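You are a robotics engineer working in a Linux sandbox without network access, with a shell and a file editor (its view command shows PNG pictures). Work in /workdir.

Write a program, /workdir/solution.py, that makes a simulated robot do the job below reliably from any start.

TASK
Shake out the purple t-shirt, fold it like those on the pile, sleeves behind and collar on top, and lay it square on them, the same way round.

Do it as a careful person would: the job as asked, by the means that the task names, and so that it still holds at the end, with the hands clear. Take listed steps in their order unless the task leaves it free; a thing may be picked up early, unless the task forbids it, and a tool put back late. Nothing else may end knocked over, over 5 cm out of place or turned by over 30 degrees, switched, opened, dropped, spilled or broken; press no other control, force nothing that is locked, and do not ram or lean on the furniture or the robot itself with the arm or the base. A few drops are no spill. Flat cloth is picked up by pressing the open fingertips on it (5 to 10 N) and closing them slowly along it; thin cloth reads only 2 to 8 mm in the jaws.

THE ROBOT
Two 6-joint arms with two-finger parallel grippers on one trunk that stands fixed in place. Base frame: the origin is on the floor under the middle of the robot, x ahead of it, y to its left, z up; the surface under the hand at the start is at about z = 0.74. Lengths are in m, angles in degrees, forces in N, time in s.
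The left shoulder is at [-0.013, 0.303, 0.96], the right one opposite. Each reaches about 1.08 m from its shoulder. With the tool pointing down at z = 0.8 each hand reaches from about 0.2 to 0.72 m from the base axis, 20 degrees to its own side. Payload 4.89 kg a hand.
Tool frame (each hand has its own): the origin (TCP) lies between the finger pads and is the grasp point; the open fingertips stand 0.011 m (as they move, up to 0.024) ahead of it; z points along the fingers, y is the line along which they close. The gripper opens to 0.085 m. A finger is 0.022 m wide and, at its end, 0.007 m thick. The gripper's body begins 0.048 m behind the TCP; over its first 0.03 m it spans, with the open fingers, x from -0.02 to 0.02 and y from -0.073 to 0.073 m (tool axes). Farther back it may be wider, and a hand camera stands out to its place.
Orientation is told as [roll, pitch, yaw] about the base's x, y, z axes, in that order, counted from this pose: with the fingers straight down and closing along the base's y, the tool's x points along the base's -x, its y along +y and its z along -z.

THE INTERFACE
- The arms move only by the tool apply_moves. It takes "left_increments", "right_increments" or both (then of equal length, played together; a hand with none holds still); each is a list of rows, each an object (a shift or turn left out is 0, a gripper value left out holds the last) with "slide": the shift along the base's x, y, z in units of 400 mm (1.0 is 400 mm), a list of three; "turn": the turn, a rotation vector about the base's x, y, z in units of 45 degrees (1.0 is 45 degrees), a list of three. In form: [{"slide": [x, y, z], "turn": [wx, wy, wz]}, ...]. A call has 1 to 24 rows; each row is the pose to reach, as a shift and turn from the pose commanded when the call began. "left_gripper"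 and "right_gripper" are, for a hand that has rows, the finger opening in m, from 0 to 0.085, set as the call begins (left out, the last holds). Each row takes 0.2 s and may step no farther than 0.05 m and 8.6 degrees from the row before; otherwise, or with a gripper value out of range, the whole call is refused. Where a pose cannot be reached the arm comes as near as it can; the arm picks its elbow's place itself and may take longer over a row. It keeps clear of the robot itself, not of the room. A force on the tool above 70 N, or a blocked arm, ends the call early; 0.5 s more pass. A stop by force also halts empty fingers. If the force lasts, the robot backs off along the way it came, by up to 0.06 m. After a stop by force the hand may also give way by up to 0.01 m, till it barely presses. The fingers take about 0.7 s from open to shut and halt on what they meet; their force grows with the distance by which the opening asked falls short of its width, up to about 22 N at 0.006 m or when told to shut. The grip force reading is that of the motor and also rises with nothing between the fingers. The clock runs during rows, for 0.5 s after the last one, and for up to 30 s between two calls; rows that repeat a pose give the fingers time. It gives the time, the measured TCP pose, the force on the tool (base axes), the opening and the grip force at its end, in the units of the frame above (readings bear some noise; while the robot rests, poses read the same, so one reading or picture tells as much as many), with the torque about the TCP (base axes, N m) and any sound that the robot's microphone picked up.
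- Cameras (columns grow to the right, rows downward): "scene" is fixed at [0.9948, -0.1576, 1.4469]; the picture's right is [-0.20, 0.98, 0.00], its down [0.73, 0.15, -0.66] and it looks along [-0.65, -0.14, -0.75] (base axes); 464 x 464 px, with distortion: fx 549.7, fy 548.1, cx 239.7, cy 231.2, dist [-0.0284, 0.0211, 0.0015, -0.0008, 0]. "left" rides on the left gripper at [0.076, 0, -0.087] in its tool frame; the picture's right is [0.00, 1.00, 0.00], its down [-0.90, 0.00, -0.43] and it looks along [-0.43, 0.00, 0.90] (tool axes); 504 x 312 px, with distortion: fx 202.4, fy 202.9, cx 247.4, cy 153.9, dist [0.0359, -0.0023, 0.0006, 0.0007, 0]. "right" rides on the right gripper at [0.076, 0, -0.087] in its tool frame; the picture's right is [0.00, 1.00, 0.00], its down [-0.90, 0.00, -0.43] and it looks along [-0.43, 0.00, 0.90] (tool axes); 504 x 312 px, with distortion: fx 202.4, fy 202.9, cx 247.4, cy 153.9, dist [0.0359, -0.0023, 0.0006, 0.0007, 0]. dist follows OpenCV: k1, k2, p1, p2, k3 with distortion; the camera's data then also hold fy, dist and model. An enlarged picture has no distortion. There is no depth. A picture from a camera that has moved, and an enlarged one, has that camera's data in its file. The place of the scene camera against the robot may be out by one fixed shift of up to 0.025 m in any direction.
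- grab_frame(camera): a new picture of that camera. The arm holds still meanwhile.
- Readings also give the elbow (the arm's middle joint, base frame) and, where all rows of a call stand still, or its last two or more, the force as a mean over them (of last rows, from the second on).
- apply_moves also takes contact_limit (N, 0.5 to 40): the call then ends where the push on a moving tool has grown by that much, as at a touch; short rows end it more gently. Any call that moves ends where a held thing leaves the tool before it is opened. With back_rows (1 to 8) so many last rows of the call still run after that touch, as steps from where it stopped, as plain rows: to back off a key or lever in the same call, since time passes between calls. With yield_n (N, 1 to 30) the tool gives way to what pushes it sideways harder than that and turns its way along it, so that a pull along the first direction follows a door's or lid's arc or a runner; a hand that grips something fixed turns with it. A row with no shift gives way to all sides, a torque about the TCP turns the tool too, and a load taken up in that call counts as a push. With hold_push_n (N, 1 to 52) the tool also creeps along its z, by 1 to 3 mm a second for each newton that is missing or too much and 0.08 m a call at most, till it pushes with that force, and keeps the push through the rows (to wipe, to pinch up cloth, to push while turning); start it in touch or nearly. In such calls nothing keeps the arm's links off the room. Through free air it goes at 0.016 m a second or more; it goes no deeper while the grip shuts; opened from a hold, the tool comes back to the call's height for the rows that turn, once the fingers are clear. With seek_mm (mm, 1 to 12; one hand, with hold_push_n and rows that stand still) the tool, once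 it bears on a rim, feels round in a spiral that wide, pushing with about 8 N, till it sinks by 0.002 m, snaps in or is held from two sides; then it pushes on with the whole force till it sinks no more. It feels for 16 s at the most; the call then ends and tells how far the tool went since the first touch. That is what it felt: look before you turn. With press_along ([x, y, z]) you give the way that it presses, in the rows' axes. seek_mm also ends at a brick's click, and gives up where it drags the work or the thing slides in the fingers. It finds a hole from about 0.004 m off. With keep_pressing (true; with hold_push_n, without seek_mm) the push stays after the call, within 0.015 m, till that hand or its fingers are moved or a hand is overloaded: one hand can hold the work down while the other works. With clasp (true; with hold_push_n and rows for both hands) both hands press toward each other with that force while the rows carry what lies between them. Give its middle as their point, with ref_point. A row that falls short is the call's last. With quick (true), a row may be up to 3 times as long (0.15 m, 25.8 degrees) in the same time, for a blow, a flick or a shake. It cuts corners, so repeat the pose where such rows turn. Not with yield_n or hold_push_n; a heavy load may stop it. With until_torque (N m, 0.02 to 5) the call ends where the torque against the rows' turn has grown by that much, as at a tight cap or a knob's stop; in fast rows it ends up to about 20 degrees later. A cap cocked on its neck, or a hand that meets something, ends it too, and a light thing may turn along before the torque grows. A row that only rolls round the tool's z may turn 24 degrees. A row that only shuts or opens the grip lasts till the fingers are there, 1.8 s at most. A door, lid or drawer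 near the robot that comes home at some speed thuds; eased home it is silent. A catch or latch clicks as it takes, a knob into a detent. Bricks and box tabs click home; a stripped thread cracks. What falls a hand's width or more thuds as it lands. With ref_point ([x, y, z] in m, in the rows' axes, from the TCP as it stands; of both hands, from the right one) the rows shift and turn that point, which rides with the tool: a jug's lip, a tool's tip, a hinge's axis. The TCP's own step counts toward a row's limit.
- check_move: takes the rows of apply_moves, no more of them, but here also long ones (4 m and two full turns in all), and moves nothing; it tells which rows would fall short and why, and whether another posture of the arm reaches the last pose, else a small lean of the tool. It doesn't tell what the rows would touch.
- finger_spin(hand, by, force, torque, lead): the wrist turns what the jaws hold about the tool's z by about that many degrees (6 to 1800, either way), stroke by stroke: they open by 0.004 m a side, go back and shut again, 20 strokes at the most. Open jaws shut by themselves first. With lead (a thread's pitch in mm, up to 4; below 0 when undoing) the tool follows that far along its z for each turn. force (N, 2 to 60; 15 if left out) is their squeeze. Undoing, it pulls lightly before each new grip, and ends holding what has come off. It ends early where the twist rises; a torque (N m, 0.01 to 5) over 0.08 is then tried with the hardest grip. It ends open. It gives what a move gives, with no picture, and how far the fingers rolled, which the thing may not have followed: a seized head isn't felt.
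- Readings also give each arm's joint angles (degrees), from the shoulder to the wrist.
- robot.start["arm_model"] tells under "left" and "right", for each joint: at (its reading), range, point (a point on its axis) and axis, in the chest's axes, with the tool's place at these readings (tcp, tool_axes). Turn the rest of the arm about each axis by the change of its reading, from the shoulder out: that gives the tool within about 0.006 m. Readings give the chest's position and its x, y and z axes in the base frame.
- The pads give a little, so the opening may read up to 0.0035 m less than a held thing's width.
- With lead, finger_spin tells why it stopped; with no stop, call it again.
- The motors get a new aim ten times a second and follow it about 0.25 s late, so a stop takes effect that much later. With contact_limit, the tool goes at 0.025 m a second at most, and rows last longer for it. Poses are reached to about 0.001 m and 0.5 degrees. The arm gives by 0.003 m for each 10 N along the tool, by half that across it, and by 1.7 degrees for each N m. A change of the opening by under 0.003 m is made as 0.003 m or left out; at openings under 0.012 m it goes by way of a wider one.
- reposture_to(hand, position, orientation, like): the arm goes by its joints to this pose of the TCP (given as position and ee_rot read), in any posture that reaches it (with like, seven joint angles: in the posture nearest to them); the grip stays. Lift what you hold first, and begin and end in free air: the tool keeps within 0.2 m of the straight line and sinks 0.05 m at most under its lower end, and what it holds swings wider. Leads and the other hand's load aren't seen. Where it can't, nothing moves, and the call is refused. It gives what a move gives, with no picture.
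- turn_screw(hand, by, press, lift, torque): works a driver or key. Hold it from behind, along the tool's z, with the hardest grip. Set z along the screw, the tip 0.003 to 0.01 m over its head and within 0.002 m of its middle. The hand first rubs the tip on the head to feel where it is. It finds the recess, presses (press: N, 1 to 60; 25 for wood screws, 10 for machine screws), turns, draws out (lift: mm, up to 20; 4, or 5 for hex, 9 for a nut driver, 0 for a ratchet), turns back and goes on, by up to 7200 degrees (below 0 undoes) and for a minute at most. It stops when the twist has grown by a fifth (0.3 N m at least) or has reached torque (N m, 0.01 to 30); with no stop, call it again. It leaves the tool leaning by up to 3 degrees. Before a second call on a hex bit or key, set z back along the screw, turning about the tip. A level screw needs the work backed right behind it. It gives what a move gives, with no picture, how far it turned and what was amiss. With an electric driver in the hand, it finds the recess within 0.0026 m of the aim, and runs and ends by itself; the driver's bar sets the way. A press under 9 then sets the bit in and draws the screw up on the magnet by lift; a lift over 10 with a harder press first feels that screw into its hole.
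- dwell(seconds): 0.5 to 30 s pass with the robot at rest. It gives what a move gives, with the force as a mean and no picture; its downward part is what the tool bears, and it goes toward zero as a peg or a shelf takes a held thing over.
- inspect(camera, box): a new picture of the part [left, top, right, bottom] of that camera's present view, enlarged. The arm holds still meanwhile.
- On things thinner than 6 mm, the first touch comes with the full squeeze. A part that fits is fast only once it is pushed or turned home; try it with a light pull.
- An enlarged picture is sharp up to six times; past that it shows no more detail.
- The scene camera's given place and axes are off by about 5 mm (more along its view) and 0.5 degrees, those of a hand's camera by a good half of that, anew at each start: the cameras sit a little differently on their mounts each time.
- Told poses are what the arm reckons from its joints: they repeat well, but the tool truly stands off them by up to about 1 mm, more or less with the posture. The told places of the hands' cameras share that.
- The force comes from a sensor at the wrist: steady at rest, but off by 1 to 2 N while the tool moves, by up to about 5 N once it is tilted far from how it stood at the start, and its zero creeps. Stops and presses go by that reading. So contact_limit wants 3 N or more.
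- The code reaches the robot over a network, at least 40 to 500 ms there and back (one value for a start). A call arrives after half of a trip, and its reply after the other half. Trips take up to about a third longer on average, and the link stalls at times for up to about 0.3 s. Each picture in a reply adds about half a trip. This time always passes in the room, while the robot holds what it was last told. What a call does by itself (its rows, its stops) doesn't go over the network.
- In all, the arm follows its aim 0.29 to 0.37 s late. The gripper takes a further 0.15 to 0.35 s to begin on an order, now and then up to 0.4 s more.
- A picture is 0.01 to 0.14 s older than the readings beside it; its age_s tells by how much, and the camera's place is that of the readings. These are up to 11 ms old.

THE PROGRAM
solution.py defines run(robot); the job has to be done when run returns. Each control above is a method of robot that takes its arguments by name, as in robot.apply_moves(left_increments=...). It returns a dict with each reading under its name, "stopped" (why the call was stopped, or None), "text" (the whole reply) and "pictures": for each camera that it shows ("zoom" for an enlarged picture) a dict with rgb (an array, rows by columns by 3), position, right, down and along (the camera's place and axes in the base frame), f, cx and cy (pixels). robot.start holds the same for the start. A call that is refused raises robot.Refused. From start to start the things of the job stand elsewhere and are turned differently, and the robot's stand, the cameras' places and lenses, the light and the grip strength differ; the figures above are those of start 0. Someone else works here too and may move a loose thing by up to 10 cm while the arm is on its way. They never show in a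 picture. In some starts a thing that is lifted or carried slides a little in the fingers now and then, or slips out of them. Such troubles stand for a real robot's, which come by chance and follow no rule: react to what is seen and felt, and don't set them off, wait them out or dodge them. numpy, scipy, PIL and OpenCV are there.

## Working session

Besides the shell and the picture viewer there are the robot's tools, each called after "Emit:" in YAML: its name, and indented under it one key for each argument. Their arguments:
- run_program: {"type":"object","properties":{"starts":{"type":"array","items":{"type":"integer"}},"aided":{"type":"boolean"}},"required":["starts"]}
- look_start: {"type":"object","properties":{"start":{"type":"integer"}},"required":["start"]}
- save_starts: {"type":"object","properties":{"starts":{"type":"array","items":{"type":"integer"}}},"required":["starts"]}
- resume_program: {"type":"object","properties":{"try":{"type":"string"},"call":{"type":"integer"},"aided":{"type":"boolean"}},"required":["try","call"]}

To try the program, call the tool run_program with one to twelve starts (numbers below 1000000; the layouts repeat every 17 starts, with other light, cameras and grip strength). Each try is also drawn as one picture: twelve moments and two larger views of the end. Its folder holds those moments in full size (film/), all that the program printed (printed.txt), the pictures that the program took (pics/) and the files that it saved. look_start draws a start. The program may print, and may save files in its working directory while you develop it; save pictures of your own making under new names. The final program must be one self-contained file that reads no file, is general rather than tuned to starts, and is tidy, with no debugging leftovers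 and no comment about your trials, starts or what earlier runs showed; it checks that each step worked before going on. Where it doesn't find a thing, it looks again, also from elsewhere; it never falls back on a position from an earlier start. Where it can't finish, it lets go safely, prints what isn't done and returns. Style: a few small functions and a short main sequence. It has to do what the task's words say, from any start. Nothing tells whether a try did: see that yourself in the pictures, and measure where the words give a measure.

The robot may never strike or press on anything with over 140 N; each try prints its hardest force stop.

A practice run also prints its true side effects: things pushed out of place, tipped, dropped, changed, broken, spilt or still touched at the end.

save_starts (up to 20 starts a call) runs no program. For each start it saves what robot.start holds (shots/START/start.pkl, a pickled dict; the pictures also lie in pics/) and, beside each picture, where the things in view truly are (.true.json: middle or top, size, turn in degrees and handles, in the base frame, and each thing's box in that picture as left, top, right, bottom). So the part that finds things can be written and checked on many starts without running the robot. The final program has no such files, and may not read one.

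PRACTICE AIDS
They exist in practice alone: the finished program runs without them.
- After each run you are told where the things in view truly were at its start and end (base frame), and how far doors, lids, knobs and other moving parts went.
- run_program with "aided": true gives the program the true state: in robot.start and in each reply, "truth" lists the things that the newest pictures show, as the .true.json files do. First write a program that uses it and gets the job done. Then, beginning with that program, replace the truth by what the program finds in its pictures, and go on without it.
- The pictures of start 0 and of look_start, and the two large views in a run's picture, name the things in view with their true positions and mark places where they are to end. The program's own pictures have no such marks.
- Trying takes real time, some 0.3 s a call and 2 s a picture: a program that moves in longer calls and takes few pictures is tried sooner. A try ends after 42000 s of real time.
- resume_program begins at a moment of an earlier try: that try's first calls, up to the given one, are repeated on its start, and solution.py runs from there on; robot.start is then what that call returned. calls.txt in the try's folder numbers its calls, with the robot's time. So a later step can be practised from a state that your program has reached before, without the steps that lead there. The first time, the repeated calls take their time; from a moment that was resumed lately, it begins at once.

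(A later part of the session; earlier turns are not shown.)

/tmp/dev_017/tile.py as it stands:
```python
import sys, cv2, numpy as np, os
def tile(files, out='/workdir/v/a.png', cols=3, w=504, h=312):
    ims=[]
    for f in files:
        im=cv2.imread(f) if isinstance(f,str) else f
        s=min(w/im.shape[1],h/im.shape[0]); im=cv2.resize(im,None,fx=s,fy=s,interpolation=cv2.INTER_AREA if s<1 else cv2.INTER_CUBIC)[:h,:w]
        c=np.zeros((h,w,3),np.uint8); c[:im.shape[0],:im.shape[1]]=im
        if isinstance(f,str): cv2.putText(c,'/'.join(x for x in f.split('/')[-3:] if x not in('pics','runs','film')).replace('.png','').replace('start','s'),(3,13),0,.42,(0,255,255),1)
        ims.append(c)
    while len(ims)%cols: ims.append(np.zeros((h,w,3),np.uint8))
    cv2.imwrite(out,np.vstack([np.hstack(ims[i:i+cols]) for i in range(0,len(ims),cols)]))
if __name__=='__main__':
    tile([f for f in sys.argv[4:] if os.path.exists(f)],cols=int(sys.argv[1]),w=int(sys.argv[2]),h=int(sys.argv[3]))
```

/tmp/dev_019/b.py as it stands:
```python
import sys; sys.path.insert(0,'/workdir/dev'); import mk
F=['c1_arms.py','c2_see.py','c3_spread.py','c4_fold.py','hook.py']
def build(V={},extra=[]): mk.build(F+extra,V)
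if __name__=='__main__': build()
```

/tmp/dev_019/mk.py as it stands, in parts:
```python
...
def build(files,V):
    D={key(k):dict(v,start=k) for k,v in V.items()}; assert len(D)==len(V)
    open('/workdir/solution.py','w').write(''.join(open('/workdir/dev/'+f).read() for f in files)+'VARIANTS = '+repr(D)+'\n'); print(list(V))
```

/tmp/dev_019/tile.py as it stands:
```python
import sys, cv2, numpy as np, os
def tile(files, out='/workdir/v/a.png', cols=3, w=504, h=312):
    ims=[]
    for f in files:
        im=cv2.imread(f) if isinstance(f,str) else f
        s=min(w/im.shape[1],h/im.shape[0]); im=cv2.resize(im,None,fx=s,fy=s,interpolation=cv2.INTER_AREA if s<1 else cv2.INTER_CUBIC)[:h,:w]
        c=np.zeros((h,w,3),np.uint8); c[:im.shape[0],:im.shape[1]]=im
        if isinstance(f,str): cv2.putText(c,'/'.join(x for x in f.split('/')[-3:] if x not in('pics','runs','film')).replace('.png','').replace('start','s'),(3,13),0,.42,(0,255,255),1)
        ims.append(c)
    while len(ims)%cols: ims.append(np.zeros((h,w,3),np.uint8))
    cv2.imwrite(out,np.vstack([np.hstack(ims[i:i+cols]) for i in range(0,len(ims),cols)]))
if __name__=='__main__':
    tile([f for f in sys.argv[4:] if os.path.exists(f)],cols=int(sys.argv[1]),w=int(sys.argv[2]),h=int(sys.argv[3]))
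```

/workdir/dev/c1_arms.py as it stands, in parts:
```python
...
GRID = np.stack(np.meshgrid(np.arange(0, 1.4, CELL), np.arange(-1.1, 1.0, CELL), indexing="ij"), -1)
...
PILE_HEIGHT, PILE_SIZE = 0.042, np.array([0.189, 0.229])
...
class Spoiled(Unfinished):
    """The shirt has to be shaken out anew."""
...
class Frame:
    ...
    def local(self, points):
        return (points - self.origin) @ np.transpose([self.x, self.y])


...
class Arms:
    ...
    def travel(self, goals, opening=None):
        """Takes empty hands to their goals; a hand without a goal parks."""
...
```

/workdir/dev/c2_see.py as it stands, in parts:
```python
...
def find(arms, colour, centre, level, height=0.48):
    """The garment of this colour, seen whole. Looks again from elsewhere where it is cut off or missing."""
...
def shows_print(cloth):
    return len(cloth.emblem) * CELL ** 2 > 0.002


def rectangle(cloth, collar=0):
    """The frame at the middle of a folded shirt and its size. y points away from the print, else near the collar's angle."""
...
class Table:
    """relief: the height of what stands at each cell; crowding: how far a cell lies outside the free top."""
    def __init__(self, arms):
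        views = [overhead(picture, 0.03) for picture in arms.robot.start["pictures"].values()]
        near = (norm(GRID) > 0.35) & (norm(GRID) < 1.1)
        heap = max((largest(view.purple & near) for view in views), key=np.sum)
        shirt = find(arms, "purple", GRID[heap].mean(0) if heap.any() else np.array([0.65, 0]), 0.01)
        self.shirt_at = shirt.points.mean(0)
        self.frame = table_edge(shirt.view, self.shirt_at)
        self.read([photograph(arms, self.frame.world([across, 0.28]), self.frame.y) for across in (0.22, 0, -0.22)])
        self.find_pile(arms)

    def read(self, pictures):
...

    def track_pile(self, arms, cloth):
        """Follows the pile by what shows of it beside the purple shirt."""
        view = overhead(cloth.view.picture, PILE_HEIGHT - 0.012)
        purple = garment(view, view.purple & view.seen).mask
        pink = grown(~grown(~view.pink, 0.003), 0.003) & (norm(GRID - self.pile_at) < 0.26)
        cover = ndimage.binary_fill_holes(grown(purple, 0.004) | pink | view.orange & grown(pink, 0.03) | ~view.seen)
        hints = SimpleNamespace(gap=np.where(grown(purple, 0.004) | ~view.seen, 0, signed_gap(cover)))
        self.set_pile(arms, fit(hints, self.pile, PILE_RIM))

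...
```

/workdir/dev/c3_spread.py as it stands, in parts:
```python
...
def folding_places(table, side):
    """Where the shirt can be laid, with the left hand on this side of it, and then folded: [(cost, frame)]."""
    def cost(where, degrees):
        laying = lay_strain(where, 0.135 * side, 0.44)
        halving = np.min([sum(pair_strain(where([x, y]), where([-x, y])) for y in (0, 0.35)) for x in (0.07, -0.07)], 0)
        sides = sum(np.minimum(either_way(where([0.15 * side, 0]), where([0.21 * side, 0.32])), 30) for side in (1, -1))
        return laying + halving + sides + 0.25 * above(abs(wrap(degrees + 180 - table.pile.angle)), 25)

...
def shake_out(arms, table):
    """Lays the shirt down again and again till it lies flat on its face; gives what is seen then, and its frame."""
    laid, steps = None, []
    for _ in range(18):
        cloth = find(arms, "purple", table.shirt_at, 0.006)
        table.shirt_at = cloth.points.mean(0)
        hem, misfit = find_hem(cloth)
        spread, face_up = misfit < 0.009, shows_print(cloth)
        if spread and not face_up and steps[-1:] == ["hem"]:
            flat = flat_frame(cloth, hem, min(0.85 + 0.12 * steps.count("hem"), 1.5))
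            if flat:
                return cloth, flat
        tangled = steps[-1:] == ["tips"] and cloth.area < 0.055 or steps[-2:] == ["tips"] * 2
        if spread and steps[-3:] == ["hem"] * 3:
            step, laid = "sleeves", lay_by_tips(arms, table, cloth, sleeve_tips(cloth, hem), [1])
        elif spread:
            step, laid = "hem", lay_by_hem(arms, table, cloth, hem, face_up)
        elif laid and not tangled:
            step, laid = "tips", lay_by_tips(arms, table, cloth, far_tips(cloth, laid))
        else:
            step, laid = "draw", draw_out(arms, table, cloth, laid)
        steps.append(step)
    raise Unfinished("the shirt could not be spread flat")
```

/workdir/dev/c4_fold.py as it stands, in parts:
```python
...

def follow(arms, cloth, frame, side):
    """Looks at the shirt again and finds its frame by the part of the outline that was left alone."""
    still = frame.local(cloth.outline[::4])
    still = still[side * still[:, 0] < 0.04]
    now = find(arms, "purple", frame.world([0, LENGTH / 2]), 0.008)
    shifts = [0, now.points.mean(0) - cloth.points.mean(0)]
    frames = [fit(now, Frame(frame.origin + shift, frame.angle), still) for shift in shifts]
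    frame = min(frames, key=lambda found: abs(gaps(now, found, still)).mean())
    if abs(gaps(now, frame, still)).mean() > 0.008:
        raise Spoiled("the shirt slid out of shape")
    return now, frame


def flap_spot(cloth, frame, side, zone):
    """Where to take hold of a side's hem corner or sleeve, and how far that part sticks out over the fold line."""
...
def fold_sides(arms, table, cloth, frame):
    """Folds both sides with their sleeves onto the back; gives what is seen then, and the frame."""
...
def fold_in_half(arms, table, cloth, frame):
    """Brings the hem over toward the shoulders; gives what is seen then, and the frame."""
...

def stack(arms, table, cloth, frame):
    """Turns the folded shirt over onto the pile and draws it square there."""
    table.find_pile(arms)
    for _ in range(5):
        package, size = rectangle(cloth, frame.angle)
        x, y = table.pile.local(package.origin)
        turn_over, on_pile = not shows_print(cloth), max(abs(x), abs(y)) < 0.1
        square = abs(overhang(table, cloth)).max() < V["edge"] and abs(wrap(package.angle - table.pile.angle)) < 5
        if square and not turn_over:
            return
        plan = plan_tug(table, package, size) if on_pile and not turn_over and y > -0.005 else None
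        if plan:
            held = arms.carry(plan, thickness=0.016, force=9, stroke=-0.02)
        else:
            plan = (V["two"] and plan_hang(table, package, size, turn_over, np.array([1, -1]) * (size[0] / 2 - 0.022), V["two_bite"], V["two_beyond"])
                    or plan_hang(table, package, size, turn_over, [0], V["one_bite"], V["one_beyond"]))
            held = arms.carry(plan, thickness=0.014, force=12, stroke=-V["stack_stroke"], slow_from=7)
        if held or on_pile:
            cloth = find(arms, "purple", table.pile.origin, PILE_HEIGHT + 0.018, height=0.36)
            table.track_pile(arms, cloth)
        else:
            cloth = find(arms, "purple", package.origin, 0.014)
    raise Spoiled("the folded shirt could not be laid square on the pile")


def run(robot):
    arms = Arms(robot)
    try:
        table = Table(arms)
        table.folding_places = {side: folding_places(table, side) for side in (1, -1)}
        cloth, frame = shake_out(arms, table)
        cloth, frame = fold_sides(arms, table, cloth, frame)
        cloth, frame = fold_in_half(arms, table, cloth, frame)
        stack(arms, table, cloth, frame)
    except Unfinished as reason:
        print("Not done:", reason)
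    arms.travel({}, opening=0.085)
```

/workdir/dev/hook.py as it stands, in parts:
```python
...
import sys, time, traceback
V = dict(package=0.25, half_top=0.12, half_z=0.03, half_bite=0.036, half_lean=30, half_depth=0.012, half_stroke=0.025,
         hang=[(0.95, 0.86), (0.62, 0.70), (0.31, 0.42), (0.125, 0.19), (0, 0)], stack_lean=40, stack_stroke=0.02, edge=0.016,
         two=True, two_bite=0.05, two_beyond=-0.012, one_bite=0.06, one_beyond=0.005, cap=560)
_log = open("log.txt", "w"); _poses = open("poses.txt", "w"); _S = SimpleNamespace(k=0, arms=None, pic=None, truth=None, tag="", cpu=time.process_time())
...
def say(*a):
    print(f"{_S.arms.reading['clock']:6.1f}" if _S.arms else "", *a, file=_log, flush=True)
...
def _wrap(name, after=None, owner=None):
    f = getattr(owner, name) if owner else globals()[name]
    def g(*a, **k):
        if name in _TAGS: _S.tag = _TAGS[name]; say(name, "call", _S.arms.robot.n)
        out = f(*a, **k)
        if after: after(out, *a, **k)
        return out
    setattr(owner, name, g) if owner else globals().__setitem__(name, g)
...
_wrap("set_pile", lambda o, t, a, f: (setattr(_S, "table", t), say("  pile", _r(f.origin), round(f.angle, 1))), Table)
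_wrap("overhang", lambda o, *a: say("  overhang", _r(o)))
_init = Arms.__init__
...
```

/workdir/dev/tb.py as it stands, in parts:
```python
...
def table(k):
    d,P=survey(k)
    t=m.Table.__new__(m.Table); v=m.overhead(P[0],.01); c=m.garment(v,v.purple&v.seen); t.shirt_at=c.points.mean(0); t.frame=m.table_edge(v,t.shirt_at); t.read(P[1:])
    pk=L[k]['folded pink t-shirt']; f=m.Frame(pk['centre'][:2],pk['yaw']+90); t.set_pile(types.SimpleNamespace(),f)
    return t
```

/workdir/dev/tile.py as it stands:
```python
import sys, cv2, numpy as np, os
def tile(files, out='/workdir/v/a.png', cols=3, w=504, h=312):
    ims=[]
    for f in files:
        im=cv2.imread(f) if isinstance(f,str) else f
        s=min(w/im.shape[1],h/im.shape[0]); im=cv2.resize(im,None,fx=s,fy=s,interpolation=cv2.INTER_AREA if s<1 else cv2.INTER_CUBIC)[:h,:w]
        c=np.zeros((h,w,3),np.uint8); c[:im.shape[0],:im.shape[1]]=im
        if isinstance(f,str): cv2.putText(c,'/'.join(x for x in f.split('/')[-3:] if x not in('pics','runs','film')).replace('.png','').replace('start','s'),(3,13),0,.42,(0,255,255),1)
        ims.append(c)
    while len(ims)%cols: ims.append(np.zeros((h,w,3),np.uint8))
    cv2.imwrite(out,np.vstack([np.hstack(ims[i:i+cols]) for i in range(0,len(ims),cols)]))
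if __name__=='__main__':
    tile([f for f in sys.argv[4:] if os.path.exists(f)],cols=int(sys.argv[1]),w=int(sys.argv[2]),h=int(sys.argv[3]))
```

```bash
cd /workdir; cat runs/023_start42/log.txt | grep -v SHORT | cut -c1-520; ls runs/023_start42; python3 dev/tile.py 4 450 450 runs/023_start42/v0[2-9]*.png runs/023_start42/w*.png
```

```text
 {'package': 0.25, 'half_top': 0.12, 'half_z': 0.03, 'half_bite': 0.036, 'half_lean': 30, 'half_depth': 0.012, 'half_stroke': 0.025, 'hang': [(0.95, 0.86), (0.62, 0.7), (0.31, 0.42), (0.125, 0.19), (0, 0)], 'stack_lean': 40, 'stack_stroke': 0.02, 'edge': 0.016, 'two': True, 'two_bite': 0.05, 'two_beyond': -0.012, 'one_bite': 0.06, 'one_beyond': 0.005, 'cap': 560}
 208.8   see purple 1 call 2 [0.721, -0.399] area 0.078 emblem 0 whole True {'centre': [0.711, -0.405, 0.749], 'corners': [[0.941, -0.339, 0.743], [0.832, -0.207, 0.743], [0.51, -0.465, 0.742], [0.606, -0.593, 0.745]], 'top_z': 0.779, 'own_corners': [[0.838, -0.222, 0.752], [0.915, -0.308, 0.761], [0.683, -0.475, 0.765], [0.664, -0.454, 0.752]], 'lies_open': 0.54, 'neck': [0.555, -0.531, 0.742]}
 219.4   see pink 1 call 10 [0.408, -0.581] area 0.0368 emblem 52 whole True {'centre': [0.412, -0.58, 0.771], 'size': [0.189, 0.229, 0.021], 'yaw': -113.0, 'tilt': 0, 'foot_top_z': [0.761, 0.782]}
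 219.4   rect [0.407, -0.58] -22.0 [0.177, 0.21] extent [[-0.091, -0.108], [0.091, 0.112]]
 219.4   pile [0.407, -0.58] -22.0
 222.0   see purple 2 call 12 [0.72, -0.399] area 0.0783 emblem 0 whole True {'centre': [0.711, -0.405, 0.749], 'corners': [[0.941, -0.339, 0.743], [0.832, -0.207, 0.743], [0.51, -0.465, 0.742], [0.606, -0.593, 0.745]], 'top_z': 0.779, 'own_corners': [[0.838, -0.222, 0.752], [0.915, -0.308, 0.761], [0.683, -0.475, 0.765], [0.664, -0.454, 0.752]], 'lies_open': 0.54, 'neck': [0.555, -0.531, 0.742]}
 222.0 fold_in_half call 12
 222.0   strip [0.884, -0.268] -141.3 [[-0.084, 0.091], [-0.1, 0.094], [-0.1, 0.093], [-0.091, 0.091], [-0.089, 0.088]]
 222.0   plan [[0.919, -0.325], [0.834, -0.224]] (124, []) cpu 4.7
 222.0       right closing -141 from [0.919, -0.325, 0.0, 0.0, 0.0, 128.717] to [0.67, -0.525, 0.034, -17.556, -14.073, 128.717] leans [0, 8, 8, 15, 22, 22, 22]
 222.0       left closing -101 from [0.834, -0.224, 0.0, -29.42, 5.87, -11.283] to [0.589, -0.431, 0.034, -27.953, 13.225, -11.283] leans [30, 31, 31, 31, 31, 31, 31]
 222.0    route 4 tight 0.042 cost 75
 241.2   pinch True ('right', 0.0036, [-0.013, -0.01, 0.006], [0.7, 2.1, 8.3]) ('left', 0.0065, [-0.002, -0.014, 0.008], [-0.2, 2.8, 7.1])
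 245.2   release ('right', 0.0036, [-0.002, -0.001, -0.004]) ('left', 0.0065, [-0.0, -0.0, -0.004])
 248.6    route 4 tight 0.048 cost 52
 255.5   see purple 3 call 24 [0.648, -0.46] area 0.0439 emblem 0 whole True {'centre': [0.659, -0.449, 0.754], 'corners': [[0.797, -0.448, 0.76], [0.649, -0.317, 0.769], [0.515, -0.474, 0.747], [0.623, -0.599, 0.744]], 'top_z': 0.788, 'own_corners': [[0.582, -0.452, 0.766], [0.636, -0.529, 0.763], [0.681, -0.482, 0.758], [0.665, -0.456, 0.752]], 'lies_open': 0.31, 'neck': [0.566, -0.543, 0.742]}
 257.9   see pink 3 call 26 [0.408, -0.581] area 0.0369 emblem 51 whole True {'centre': [0.412, -0.58, 0.771], 'size': [0.189, 0.229, 0.021], 'yaw': -113.0, 'tilt': 0, 'foot_top_z': [0.761, 0.782]}
 257.9   rect [0.407, -0.581] -21.0 [0.176, 0.211] extent [[-0.091, -0.108], [0.09, 0.114]]
 257.9   pile [0.407, -0.581] -21.0
 257.9   rect [0.645, -0.46] -135.0 [0.191, 0.234] extent [[-0.1, -0.123], [0.103, 0.127]]
 257.9   overhang [[-0.162, -0.189], [0.227, 0.19]]
 257.9 plan_hang call 26
 257.9   plan [[0.766, -0.443], [0.662, -0.339]] (383, []) cpu 1.0
 257.9       right closing -135 from [0.766, -0.443, 0.0, 0.0, 0.0, -45.0] to [0.301, -0.619, 0.067, -31.82, -10.607, -111.0] leans [0, 0, 0, 0, 0, 0, 0, 11, 17, 27, 27, 34]
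 257.9       left closing -135 from [0.662, -0.339, 0.0, -26.517, 26.517, -45.0] to [0.354, -0.482, 0.067, 5.303, 26.517, -111.0] leans [38, 38, 38, 38, 34, 40, 57, 50, 38, 38, 32, 27]
 257.9    route 4 tight 0.04 cost 72
 273.4   pinch True ('right', 0.0077, [-0.017, -0.017, 0.009], [1.5, 2.9, 12.3]) ('left', 0.0041, [-0.017, -0.017, 0.011], [2.0, 2.6, 12.6])
 278.6   peek call 33
 283.6   release ('right', 0.0071, [0.0, 0.0, 0.0]) ('left', 0.0036, [0.001, 0.0, 0.0])
 287.8    route 4 tight 0.052 cost 87
 295.4   see purple 4 call 42 [0.401, -0.576] area 0.0466 emblem 34 whole True {'centre': [0.389, -0.575, 0.796], 'corners': [[0.499, -0.698, 0.782], [0.54, -0.525, 0.783], [0.346, -0.448, 0.784], [0.264, -0.633, 0.802]], 'top_z': 0.826, 'own_corners': [[0.457, -0.499, 0.777], [0.382, -0.63, 0.783], [0.394, -0.625, 0.79], [0.426, -0.59, 0.797]], 'lies_open': 0.35, 'neck': [0.523, -0.632, 0.777]} {'centre': [0.412, -0.58, 0.771], 'size': [0.189, 0.229, 0.021], 'yaw': -113.0, 'tilt': 0, 'foot_top_z': [0.761, 0.782]}
 295.4   pile [0.407, -0.581] -21.0
 295.4   rect [0.404, -0.576] -21.0 [0.2, 0.241] extent [[-0.109, -0.126], [0.106, 0.129]]
 295.4   overhang [[0.002, 0.011], [0.01, 0.001]]
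 295.4 end
calls.txt
film
film.png
log.txt
p03_33_scene.png
p03_34_left.png
p03_35_right.png
pics
poses.txt
printed.txt
solution.py
v01_.png
v02_.png
v03_half.png
v04_placed.png
w03_half.png
w04_placed.png
```

View /workdir/v/a.png

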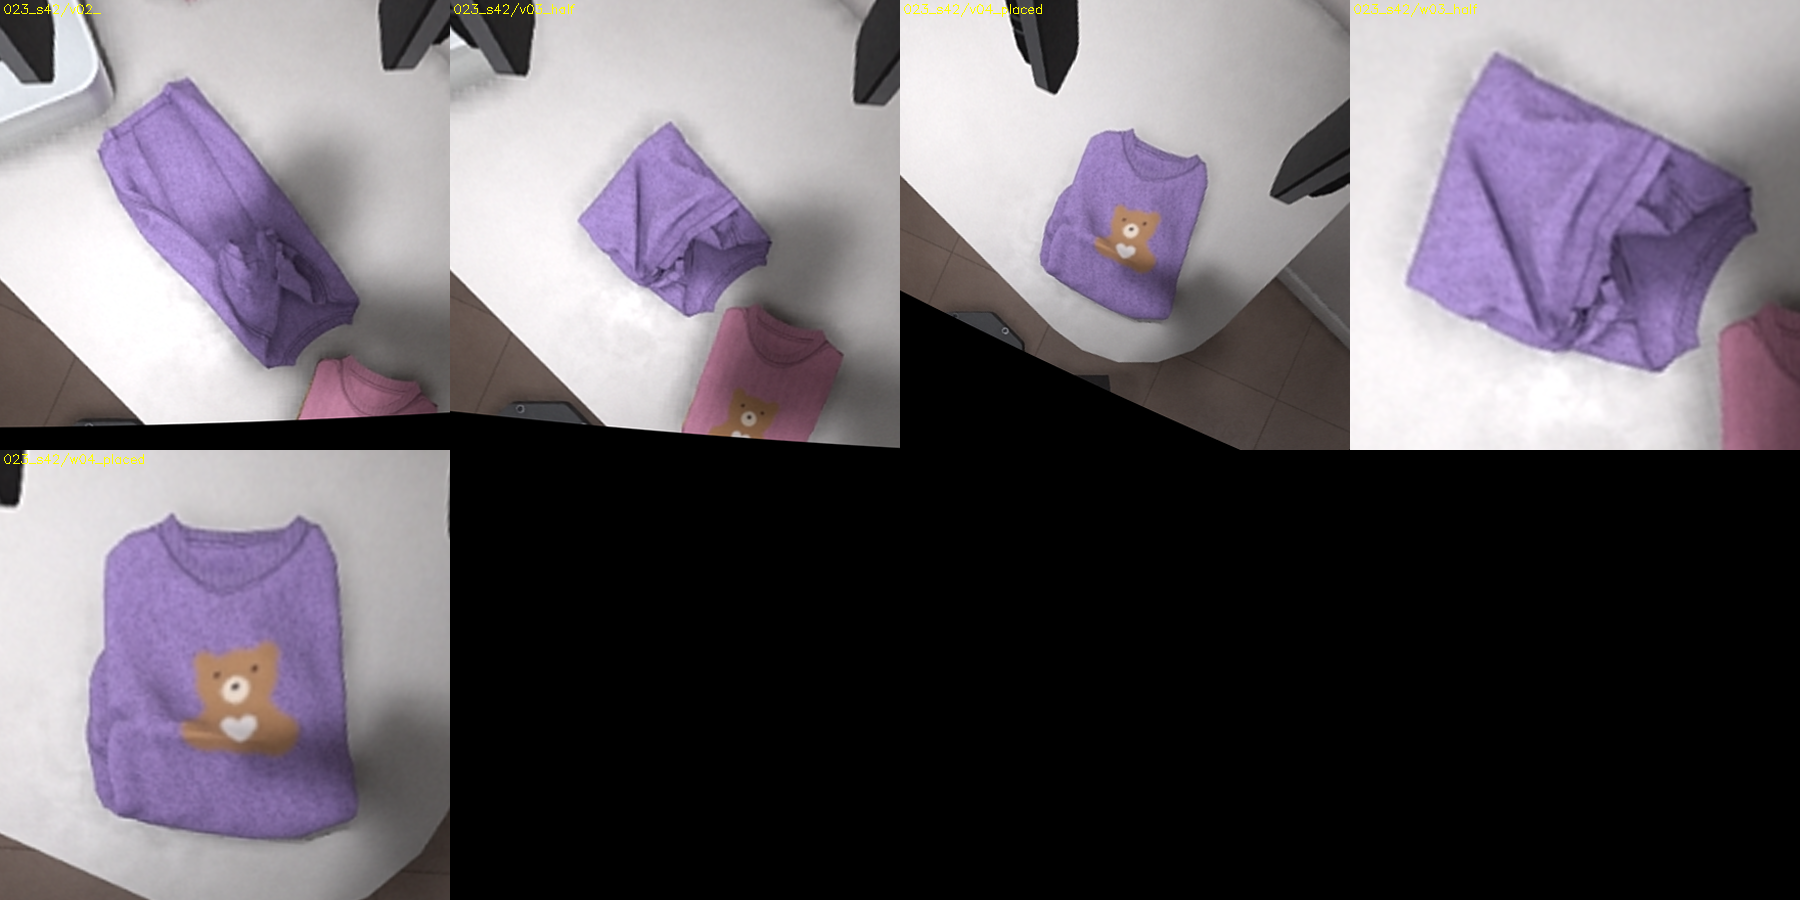

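```bash
cd /workdir/dev; python3 - <<'E'
def sub(f,a,b):
    s=open(f).read(); assert s.count(a)>=1,(f,a); open(f,'w').write(s.replace(a,b,1))
sub('c2_see.py','''    def track_pile(self''','''    def find_shirt(self, arms, centre, level, height=0.48):
        cloth = find(arms, "purple", centre, level, height)
        self.shirt_at = cloth.points.mean(0)
        return cloth

    def track_pile(self''')
sub('c2_see.py','''        shirt = find(arms, "purple", GRID[heap].mean(0) if heap.any() else np.array([0.65, 0]), 0.01)
        self.shirt_at = shirt.points.mean(0)
''','''        shirt = self.find_shirt(arms, GRID[heap].mean(0) if heap.any() else np.array([0.65, 0]), 0.01)
''')
sub('c3_spread.py','''        cloth = find(arms, "purple", table.shirt_at, 0.006)
        table.shirt_at = cloth.points.mean(0)
''','''        cloth = table.find_shirt(arms, table.shirt_at, 0.006)
''')
sub('c3_spread.py','for y in (0, 0.35)','for y in (0, 0.39)')
s=open('c4_fold.py').read()
s=s.replace('find(arms, "purple", ','table.find_shirt(arms, ').replace('def follow(arms, cloth','def follow(arms, table, cloth').replace('follow(arms, cloth, frame, side)','follow(arms, table, cloth, frame, side)')
s=s.replace('PILE_HEIGHT + 0.018','PILE_HEIGHT + 0.01')
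s=s.replace('''                cloth, frame = follow(arms, table, cloth, frame, side)
    return cloth, frame''','''                cloth, frame = follow(arms, table, cloth, frame, side)
        if max(flap_spot(cloth, frame, side, zone)[1] for zone in ("hem", "sleeve")) > 0.035:
            raise Spoiled("a side would not stay folded in")
    return cloth, frame''')
s=s.replace('''def stack(arms''','''def untidiness(cloth):
    """How far a folded shirt is off a smooth rectangle of the pile's size with its print in the middle; 1 is the limit."""
    package, size = rectangle(cloth)
    sticking_out = (abs(package.local(cloth.outline)) - size / 2).max()
    off_centre = abs(package.local(cloth.emblem)[:, 0].mean()) if shows_print(cloth) else 1
    return np.r_[abs(size - PILE_SIZE + 0.008) / 0.025, (1 - cloth.area / size.prod()) / 0.12, sticking_out / 0.02, off_centre / 0.025]


def stack(arms''')
s=s.replace('''        if square and not turn_over:
            return
''','''        if not turn_over and untidiness(cloth).max() > (V["tidy"] if square else 2 * V["tidy"]):
            raise Spoiled("the folded shirt is not neat")
        if square and not turn_over:
            return
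''')
i=s.index('def run(robot)')
s=s[:i]+'''def fold_and_stack(arms, table):
    """Does the whole job, starting over from the shaking out where a step has spoilt the shirt."""
    table.folding_places = {side: folding_places(table, side) for side in (1, -1)}
    while True:
        try:
            cloth, frame = shake_out(arms, table)
            cloth, frame = fold_sides(arms, table, cloth, frame)
            cloth, frame = fold_in_half(arms, table, cloth, frame)
            return stack(arms, table, cloth, frame)
        except Spoiled as reason:
            if arms.reading["clock"] > V["last_start"]:
                raise
            print("Starting over:", reason)


def run(robot):
    arms = Arms(robot)
    try:
        fold_and_stack(arms, Table(arms))
    except (Unfinished, robot.Refused) as reason:
        print("Not done:", reason)
    arms.travel({}, opening=0.085)
'''
open('c4_fold.py','w').write(s)
s=open('hook.py').read()
s=s.replace('package=0.25, half_top=0.12','package=0.228, half_top=0.135').replace('one_beyond=0.005, cap=560','one_beyond=0.01, tidy=1.3, last_start=0, cap=520')
s=s.replace('_wrap("overhang"','_wrap("untidiness", lambda o, *a: say("  untidy", np.round(o, 2).tolist()))\n_wrap("overhang"')
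open('hook.py','w').write(s)
E
python3 b.py; time bash mocks.sh 0 1 9 10
```

```text
[]
0 lay 90 [-0.24  0.24] side (rl, 186) side (r, 5) side (r, 3) half (lr, 113) placed (r, 27, 71, [38]) tug (lr, 117, 0, [37, 14]) clock 210.1
0 lay -110 [0.17 0.28] side (lr, 181) side (r, 5) side (r, 2) half (rl, 190) placed (r, 29, -87, [37]) tug (lr, 117, 0, [37, 14]) clock 217.9
1 lay 0 [-0.07  0.05] side (rl, 9) side (rl, 11) half (lr, 50) placed (lr, 429, 149, [33, 23]) clock 188.3
1 lay 160 [-0.14  0.47] side (rl, 13) side (l, 4) side (l, 30) half (rl, 50) placed (rl, 62, -13, [38, 40]) clock 191.4
9 lay 100 [-0.22  0.29] side (rl, 101) side (r, 5) side (r, 3) half (lr, 158) placed (r, 37, 95, [22]) tug (lr, 134, 0, [33, 58]) clock 220.5
9 lay -110 [0.18 0.32] side (lr, 135) side (r, 5) side (r, 2) half (rl, 150) placed (r, 29, -55, [23]) tug (lr, 134, 0, [33, 58]) clock 212.8
10 lay -60 [0.16 0.13] side (lr, 28) side (l, 7) side (l, 49) half (lr, 113) placed (r, 37, -105, [38]) tug (lr, 19, 0, [22, 30]) clock 211.1
10 lay 160 [-0.11  0.47] side (rl, 68) side (l, 5) side (l, 30) half (rl, 69) placed (rl, 38, 36, [37, 33]) clock 194.9
real	1m18.846s
user	2m26.203s
sys	0m2.965s
```

Emit:
save_starts:
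  starts: [58,59,60,61,62,63,64,65,66,67,68,70,71,72,73,75,76,77,78,79]

```text
shots/58: start.pkl, pics/000_scene.true.json, pics/000_right.true.json, pics/000_left.true.json
shots/59: start.pkl, pics/000_scene.true.json, pics/000_right.true.json, pics/000_left.true.json
shots/60: start.pkl, pics/000_scene.true.json, pics/000_right.true.json, pics/000_left.true.json
shots/61: start.pkl, pics/000_scene.true.json, pics/000_right.true.json, pics/000_left.true.json
shots/62: start.pkl, pics/000_scene.true.json, pics/000_right.true.json, pics/000_left.true.json
shots/63: start.pkl, pics/000_scene.true.json, pics/000_right.true.json, pics/000_left.true.json
shots/64: start.pkl, pics/000_scene.true.json, pics/000_right.true.json, pics/000_left.true.json
shots/65: start.pkl, pics/000_scene.true.json, pics/000_right.true.json, pics/000_left.true.json
shots/66: start.pkl, pics/000_scene.true.json, pics/000_right.true.json, pics/000_left.true.json
shots/67: start.pkl, pics/000_scene.true.json, pics/000_right.true.json, pics/000_left.true.json
shots/68: start.pkl, pics/000_scene.true.json, pics/000_right.true.json, pics/000_left.true.json
shots/70: start.pkl, pics/000_scene.true.json, pics/000_right.true.json, pics/000_left.true.json
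shots/71: start.pkl, pics/000_scene.true.json, pics/000_right.true.json, pics/000_left.true.json
shots/72: start.pkl, pics/000_scene.true.json, pics/000_right.true.json, pics/000_left.true.json
shots/73: start.pkl, pics/000_scene.true.json, pics/000_right.true.json, pics/000_left.true.json
shots/75: start.pkl, pics/000_scene.true.json, pics/000_right.true.json, pics/000_left.true.json
shots/76: start.pkl, pics/000_scene.true.json, pics/000_right.true.json, pics/000_left.true.json
shots/77: start.pkl, pics/000_scene.true.json, pics/000_right.true.json, pics/000_left.true.json
shots/78: start.pkl, pics/000_scene.true.json, pics/000_right.true.json, pics/000_left.true.json
shots/79: start.pkl, pics/000_scene.true.json, pics/000_right.true.json, pics/000_left.true.json
```

```bash
cd /workdir; rm -rf /tmp/dev_024; cp -r dev /tmp/dev_024; python3 - <<'E'
import sys; sys.path.insert(0,'/workdir/dev'); import b
b.build({31:{},36:{},39:{},43:dict(one_bite=0.05),45:{},47:dict(one_bite=0.05),49:{},55:{},58:dict(two=False),61:{},63:dict(one_bite=0.072,one_beyond=0.005),91:{}})
E
```

```text
[31, 36, 39, 43, 45, 47, 49, 55, 58, 61, 63, 91]
```

Emit:
run_program:
  starts: [31,36,39,43,45,47,49,55,58,61,63,91]
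  aided: true

```text
start 31: the program ran to its end; ended at 354 s after 134 calls; force stops 0; side effects: none; picture: runs/025_start31/film.png
truly, at the start (base frame, m): purple t-shirt middle [0.696, -0.321, 0.772], its own corners (two of the hem, then the upper outer ends) [[0.636, -0.269, 0.741], [0.693, -0.314, 0.741], [0.661, -0.425, 0.741], [0.711, -0.228, 0.741]], the middle of its top edge [0.739, -0.397, 0.745], 20% lying open; folded pink t-shirt middle [0.405, -0.557, 0.771], turned -134.0 degrees; folded yellow t-shirt middle [0.405, -0.562, 0.75], turned -135.0 degrees
truly, at the end (base frame, m): purple t-shirt middle [0.38, -0.546, 0.793], its own corners (two of the hem, then the upper outer ends) [[0.501, -0.552, 0.789], [0.377, -0.637, 0.784], [0.416, -0.549, 0.794], [0.394, -0.596, 0.795]], the middle of its top edge [0.468, -0.633, 0.783], 32% lying open; folded pink t-shirt middle [0.405, -0.557, 0.771], turned -134.0 degrees; folded yellow t-shirt middle [0.405, -0.562, 0.75], turned -135.0 degrees

start 36: the program ran to its end; ended at 536 s after 226 calls; force stops 0; side effects: none; picture: runs/025_start36/film.png
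truly, at the start (base frame, m): purple t-shirt middle [0.678, -0.335, 0.775], its own corners (two of the hem, then the upper outer ends) [[0.642, -0.361, 0.741], [0.663, -0.312, 0.742], [0.752, -0.247, 0.741], [0.69, -0.404, 0.741]], the middle of its top edge [0.699, -0.315, 0.796], 19% lying open; folded pink t-shirt middle [0.417, -0.608, 0.771], turned -134.0 degrees; folded yellow t-shirt middle [0.417, -0.613, 0.75], turned -135.0 degrees
truly, at the end (base frame, m): purple t-shirt middle [0.43, -0.601, 0.798], its own corners (two of the hem, then the upper outer ends) [[0.514, -0.567, 0.779], [0.41, -0.735, 0.792], [0.439, -0.662, 0.805], [0.413, -0.596, 0.786]], the middle of its top edge [0.508, -0.671, 0.789], 27% lying open; folded pink t-shirt middle [0.428, -0.617, 0.771], turned -132.0 degrees; folded yellow t-shirt middle [0.43, -0.622, 0.75], turned -134.0 degrees
Not done: cap

start 39: the program ran to its end; ended at 396 s after 156 calls; force stops 5, the hardest at 86 N; side effects: none; picture: runs/025_start39/film.png
truly, at the start (base frame, m): purple t-shirt middle [0.616, 0.168, 0.775], its own corners (two of the hem, then the upper outer ends) [[0.623, 0.212, 0.741], [0.643, 0.162, 0.742], [0.626, 0.052, 0.741], [0.558, 0.208, 0.741]], the middle of its top edge [0.615, 0.138, 0.796], 18% lying open; washing tub middle [0.602, 0.562, 0.782], turned -78.0 degrees; folded pink t-shirt middle [0.585, -0.243, 0.771], turned -71.0 degrees; folded yellow t-shirt middle [0.589, -0.245, 0.75], turned -72.0 degrees
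truly, at the end (base frame, m): purple t-shirt middle [0.563, -0.218, 0.789], its own corners (two of the hem, then the upper outer ends) [[0.569, -0.1, 0.75], [0.641, -0.249, 0.786], [0.604, -0.249, 0.806], [0.592, -0.142, 0.743]], the middle of its top edge [0.671, -0.174, 0.787], 28% lying open; washing tub middle [0.602, 0.562, 0.782], turned -78.0 degrees; folded pink t-shirt middle [0.616, -0.243, 0.771], turned -81.0 degrees; folded yellow t-shirt middle [0.62, -0.24, 0.75], turned -81.0 degrees
Not done: the folded shirt could not be laid square on the pile

start 43: the program ran to its end; ended at 368 s after 155 calls; force stops 0; side effects: none; picture: runs/025_start43/film.png
truly, at the start (base frame, m): purple t-shirt middle [0.677, -0.331, 0.772], its own corners (two of the hem, then the upper outer ends) [[0.738, -0.382, 0.741], [0.68, -0.338, 0.741], [0.713, -0.227, 0.741], [0.663, -0.423, 0.741]], the middle of its top edge [0.635, -0.254, 0.745], 20% lying open; folded pink t-shirt middle [0.452, -0.6, 0.771], turned -121.0 degrees; folded yellow t-shirt middle [0.456, -0.602, 0.75], turned -122.0 degrees
truly, at the end (base frame, m): purple t-shirt middle [0.47, -0.599, 0.793], its own corners (two of the hem, then the upper outer ends) [[0.602, -0.579, 0.745], [0.511, -0.674, 0.788], [0.452, -0.664, 0.798], [0.497, -0.592, 0.786]], the middle of its top edge [0.554, -0.649, 0.783], 28% lying open; folded pink t-shirt middle [0.459, -0.613, 0.771], turned -123.0 degrees; folded yellow t-shirt middle [0.464, -0.614, 0.75], turned -124.0 degrees
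Not done: the folded shirt could not be laid square on the pile

start 45: the program ran to its end; ended at 387 s after 156 calls; force stops 0; side effects: none; picture: runs/025_start45/film.png
truly, at the start (base frame, m): purple t-shirt middle [0.731, -0.281, 0.775], its own corners (two of the hem, then the upper outer ends) [[0.767, -0.255, 0.741], [0.746, -0.305, 0.742], [0.656, -0.37, 0.741], [0.718, -0.212, 0.741]], the middle of its top edge [0.71, -0.302, 0.796], 18% lying open; folded pink t-shirt middle [0.447, -0.571, 0.771], turned -147.0 degrees; folded yellow t-shirt middle [0.44, -0.579, 0.75], turned -148.0 degrees
truly, at the end (base frame, m): purple t-shirt middle [0.461, -0.537, 0.8], its own corners (two of the hem, then the upper outer ends) [[0.542, -0.571, 0.783], [0.434, -0.639, 0.792], [0.419, -0.57, 0.791], [0.462, -0.54, 0.798]], the middle of its top edge [0.508, -0.62, 0.784], 26% lying open; folded pink t-shirt middle [0.466, -0.536, 0.771], turned -149.0 degrees; folded yellow t-shirt middle [0.455, -0.546, 0.75], turned -149.0 degrees

start 47: the program ran to its end; ended at 546 s after 218 calls; force stops 0; side effects: none; picture: runs/025_start47/film.png
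truly, at the start (base frame, m): purple t-shirt middle [0.696, -0.321, 0.772], its own corners (two of the hem, then the upper outer ends) [[0.636, -0.269, 0.741], [0.693, -0.314, 0.741], [0.661, -0.425, 0.741], [0.711, -0.228, 0.741]], the middle of its top edge [0.739, -0.397, 0.745], 20% lying open; folded pink t-shirt middle [0.454, -0.589, 0.771], turned -115.0 degrees; folded yellow t-shirt middle [0.456, -0.593, 0.75], turned -116.0 degrees
truly, at the end (base frame, m): purple t-shirt middle [0.448, -0.574, 0.799], its own corners (two of the hem, then the upper outer ends) [[0.525, -0.489, 0.777], [0.47, -0.659, 0.791], [0.481, -0.583, 0.795], [0.491, -0.577, 0.801]], the middle of its top edge [0.547, -0.641, 0.783], 30% lying open; folded pink t-shirt middle [0.462, -0.572, 0.771], turned -115.0 degrees; folded yellow t-shirt middle [0.471, -0.576, 0.75], turned -117.0 degrees
Not done: cap

start 49: the program ran to its end; ended at 416 s after 185 calls; force stops 0; side effects: none; picture: runs/025_start49/film.png
truly, at the start (base frame, m): purple t-shirt middle [0.616, 0.142, 0.775], its own corners (two of the hem, then the upper outer ends) [[0.609, 0.098, 0.741], [0.589, 0.148, 0.742], [0.607, 0.258, 0.741], [0.674, 0.102, 0.741]], the middle of its top edge [0.617, 0.172, 0.796], 19% lying open; washing tub middle [0.586, 0.518, 0.782], turned -91.0 degrees; folded pink t-shirt middle [0.621, -0.225, 0.771], turned -115.0 degrees; folded yellow t-shirt middle [0.62, -0.225, 0.75], turned -116.0 degrees
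truly, at the end (base frame, m): purple t-shirt middle [0.658, -0.245, 0.785], its own corners (two of the hem, then the upper outer ends) [[0.794, -0.195, 0.751], [0.671, -0.342, 0.793], [0.704, -0.318, 0.806], [0.766, -0.201, 0.788]], the middle of its top edge [0.757, -0.292, 0.783], 33% lying open; washing tub middle [0.586, 0.518, 0.782], turned -91.0 degrees; folded pink t-shirt middle [0.703, -0.258, 0.771], turned -112.0 degrees; folded yellow t-shirt middle [0.701, -0.26, 0.75], turned -113.0 degrees
Not done: the folded shirt could not be laid square on the pile

start 55: the program ran to its end; ended at 354 s after 131 calls; force stops 0; side effects: none; picture: runs/025_start55/film.png
truly, at the start (base frame, m): purple t-shirt middle [0.696, -0.387, 0.775], its own corners (two of the hem, then the upper outer ends) [[0.732, -0.361, 0.741], [0.71, -0.411, 0.742], [0.621, -0.476, 0.741], [0.683, -0.318, 0.741]], the middle of its top edge [0.675, -0.408, 0.796], 18% lying open; folded pink t-shirt middle [0.442, -0.67, 0.771], turned -123.0 degrees; folded yellow t-shirt middle [0.447, -0.672, 0.75], turned -124.0 degrees
truly, at the end (base frame, m): purple t-shirt middle [0.428, -0.667, 0.798], its own corners (two of the hem, then the upper outer ends) [[0.514, -0.646, 0.783], [0.456, -0.755, 0.786], [0.409, -0.723, 0.8], [0.437, -0.667, 0.793]], the middle of its top edge [0.54, -0.742, 0.777], 30% lying open; folded pink t-shirt middle [0.442, -0.67, 0.771], turned -123.0 degrees; folded yellow t-shirt middle [0.447, -0.672, 0.75], turned -124.0 degrees

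start 58: the program ran to its end; ended at 523 s after 201 calls; force stops 0; side effects: none; picture: runs/025_start58/film.png
truly, at the start (base frame, m): purple t-shirt middle [0.666, 0.242, 0.775], its own corners (two of the hem, then the upper outer ends) [[0.659, 0.198, 0.741], [0.639, 0.248, 0.742], [0.657, 0.357, 0.741], [0.724, 0.202, 0.741]], the middle of its top edge [0.667, 0.271, 0.796], 19% lying open; washing tub middle [0.638, 0.634, 0.782], turned -99.0 degrees; folded pink t-shirt middle [0.668, -0.132, 0.771], turned -75.0 degrees; folded yellow t-shirt middle [0.673, -0.131, 0.75], turned -76.0 degrees
truly, at the end (base frame, m): purple t-shirt middle [0.7, 0.181, 0.755], its own corners (two of the hem, then the upper outer ends) [[0.632, 0.288, 0.758], [0.64, 0.184, 0.768], [0.684, 0.227, 0.754], [0.668, 0.167, 0.764]], the middle of its top edge [0.587, 0.242, 0.742], 29% lying open; washing tub middle [0.638, 0.634, 0.782], turned -99.0 degrees
Not done: cap

start 61: the program ran to its end; ended at 334 s after 144 calls; force stops 0; side effects: none; picture: runs/025_start61/film.png
truly, at the start (base frame, m): purple t-shirt middle [0.719, 0.215, 0.772], its own corners (two of the hem, then the upper outer ends) [[0.64, 0.209, 0.741], [0.712, 0.218, 0.741], [0.768, 0.116, 0.741], [0.664, 0.291, 0.741]], the middle of its top edge [0.803, 0.191, 0.745], 20% lying open; washing tub middle [0.735, 0.61, 0.782], turned -99.0 degrees
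truly, at the end (base frame, m): purple t-shirt middle [0.758, -0.149, 0.796], its own corners (two of the hem, then the upper outer ends) [[0.864, -0.157, 0.786], [0.796, -0.21, 0.786], [0.725, -0.175, 0.794], [0.81, -0.196, 0.793]], the middle of its top edge [0.765, -0.259, 0.742], 26% lying open
Not done: the folded shirt could not be laid square on the pile

start 63: the program ran to its end; ended at 300 s after 129 calls; force stops 0; side effects: none; picture: runs/025_start63/film.png
truly, at the start (base frame, m): purple t-shirt middle [0.731, -0.281, 0.775], its own corners (two of the hem, then the upper outer ends) [[0.767, -0.255, 0.741], [0.746, -0.305, 0.742], [0.656, -0.37, 0.741], [0.718, -0.212, 0.741]], the middle of its top edge [0.71, -0.302, 0.796], 18% lying open; folded pink t-shirt middle [0.477, -0.58, 0.771], turned -113.0 degrees; folded yellow t-shirt middle [0.476, -0.586, 0.75], turned -114.0 degrees
truly, at the end (base frame, m): purple t-shirt middle [0.465, -0.579, 0.801], its own corners (two of the hem, then the upper outer ends) [[0.544, -0.552, 0.783], [0.47, -0.67, 0.783], [0.504, -0.614, 0.798], [0.49, -0.586, 0.801]], the middle of its top edge [0.563, -0.603, 0.783], 28% lying open; folded pink t-shirt middle [0.477, -0.58, 0.771], turned -113.0 degrees; folded yellow t-shirt middle [0.476, -0.586, 0.75], turned -114.0 degrees

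start 91: the program ran to its end; ended at 534 s after 210 calls; force stops 0; side effects: none; picture: runs/025_start91/film.png
truly, at the start (base frame, m): purple t-shirt middle [0.696, -0.25, 0.772], its own corners (two of the hem, then the upper outer ends) [[0.636, -0.199, 0.741], [0.693, -0.243, 0.741], [0.661, -0.354, 0.741], [0.711, -0.158, 0.741]], the middle of its top edge [0.739, -0.327, 0.745], 20% lying open; folded pink t-shirt middle [0.38, -0.522, 0.771], turned -121.0 degrees; folded yellow t-shirt middle [0.384, -0.524, 0.75], turned -122.0 degrees
truly, at the end (base frame, m): purple t-shirt middle [0.702, -0.332, 0.745], its own corners (two of the hem, then the upper outer ends) [[0.719, -0.589, 0.759], [0.5, -0.395, 0.758], [0.626, -0.164, 0.745], [0.903, -0.347, 0.741]], the middle of its top edge [0.802, -0.16, 0.744], 87% lying open; folded pink t-shirt middle [0.38, -0.522, 0.771], turned -121.0 degrees; folded yellow t-shirt middle [0.384, -0.524, 0.75], turned -122.0 degrees
Not done: cap
```

```bash
cd /workdir; cat > dev/ws.py <<'E'
"""close-ups of half fold and stacking: ws.py RUN COLS W starts..."""
import sys,glob; sys.path.insert(0,'/workdir/dev')
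from tile import *
run=sys.argv[1]; cols=int(sys.argv[2]); w=int(sys.argv[3]); rows=[]
for s in sys.argv[4:]:
    fs=sorted(glob.glob(f'/workdir/runs/{run}_start{s}/w[0-9]*.png'))[-cols:]
    for f in fs:
        im=cv2.imread(f); im=np.clip(im*(215/max(60,np.percentile(im,90))),0,255).astype(np.uint8); cv2.putText(im,s+' '+os.path.basename(f)[1:-4],(3,24),0,.9,(0,0,255),2)
        if 'half' not in f:
            for x in range(-118,119,12):
                for y in (-143,143): cv2.circle(im,(225+x,225+y),1,(0,255,0),-1)
            for y in range(-143,144,12):
                for x in (-118,118): cv2.circle(im,(225+x,225+y),1,(0,255,0),-1)
        rows.append(im)
    rows+=[np.zeros((w,w,3),np.uint8)]*(-len(fs)%cols)
tile(rows,cols=cols,w=w,h=w)
E
python3 dev/ws.py 025 6 290 31 36 39 43 45 47 49 55 58 61 63
```

```text
(no output)
```

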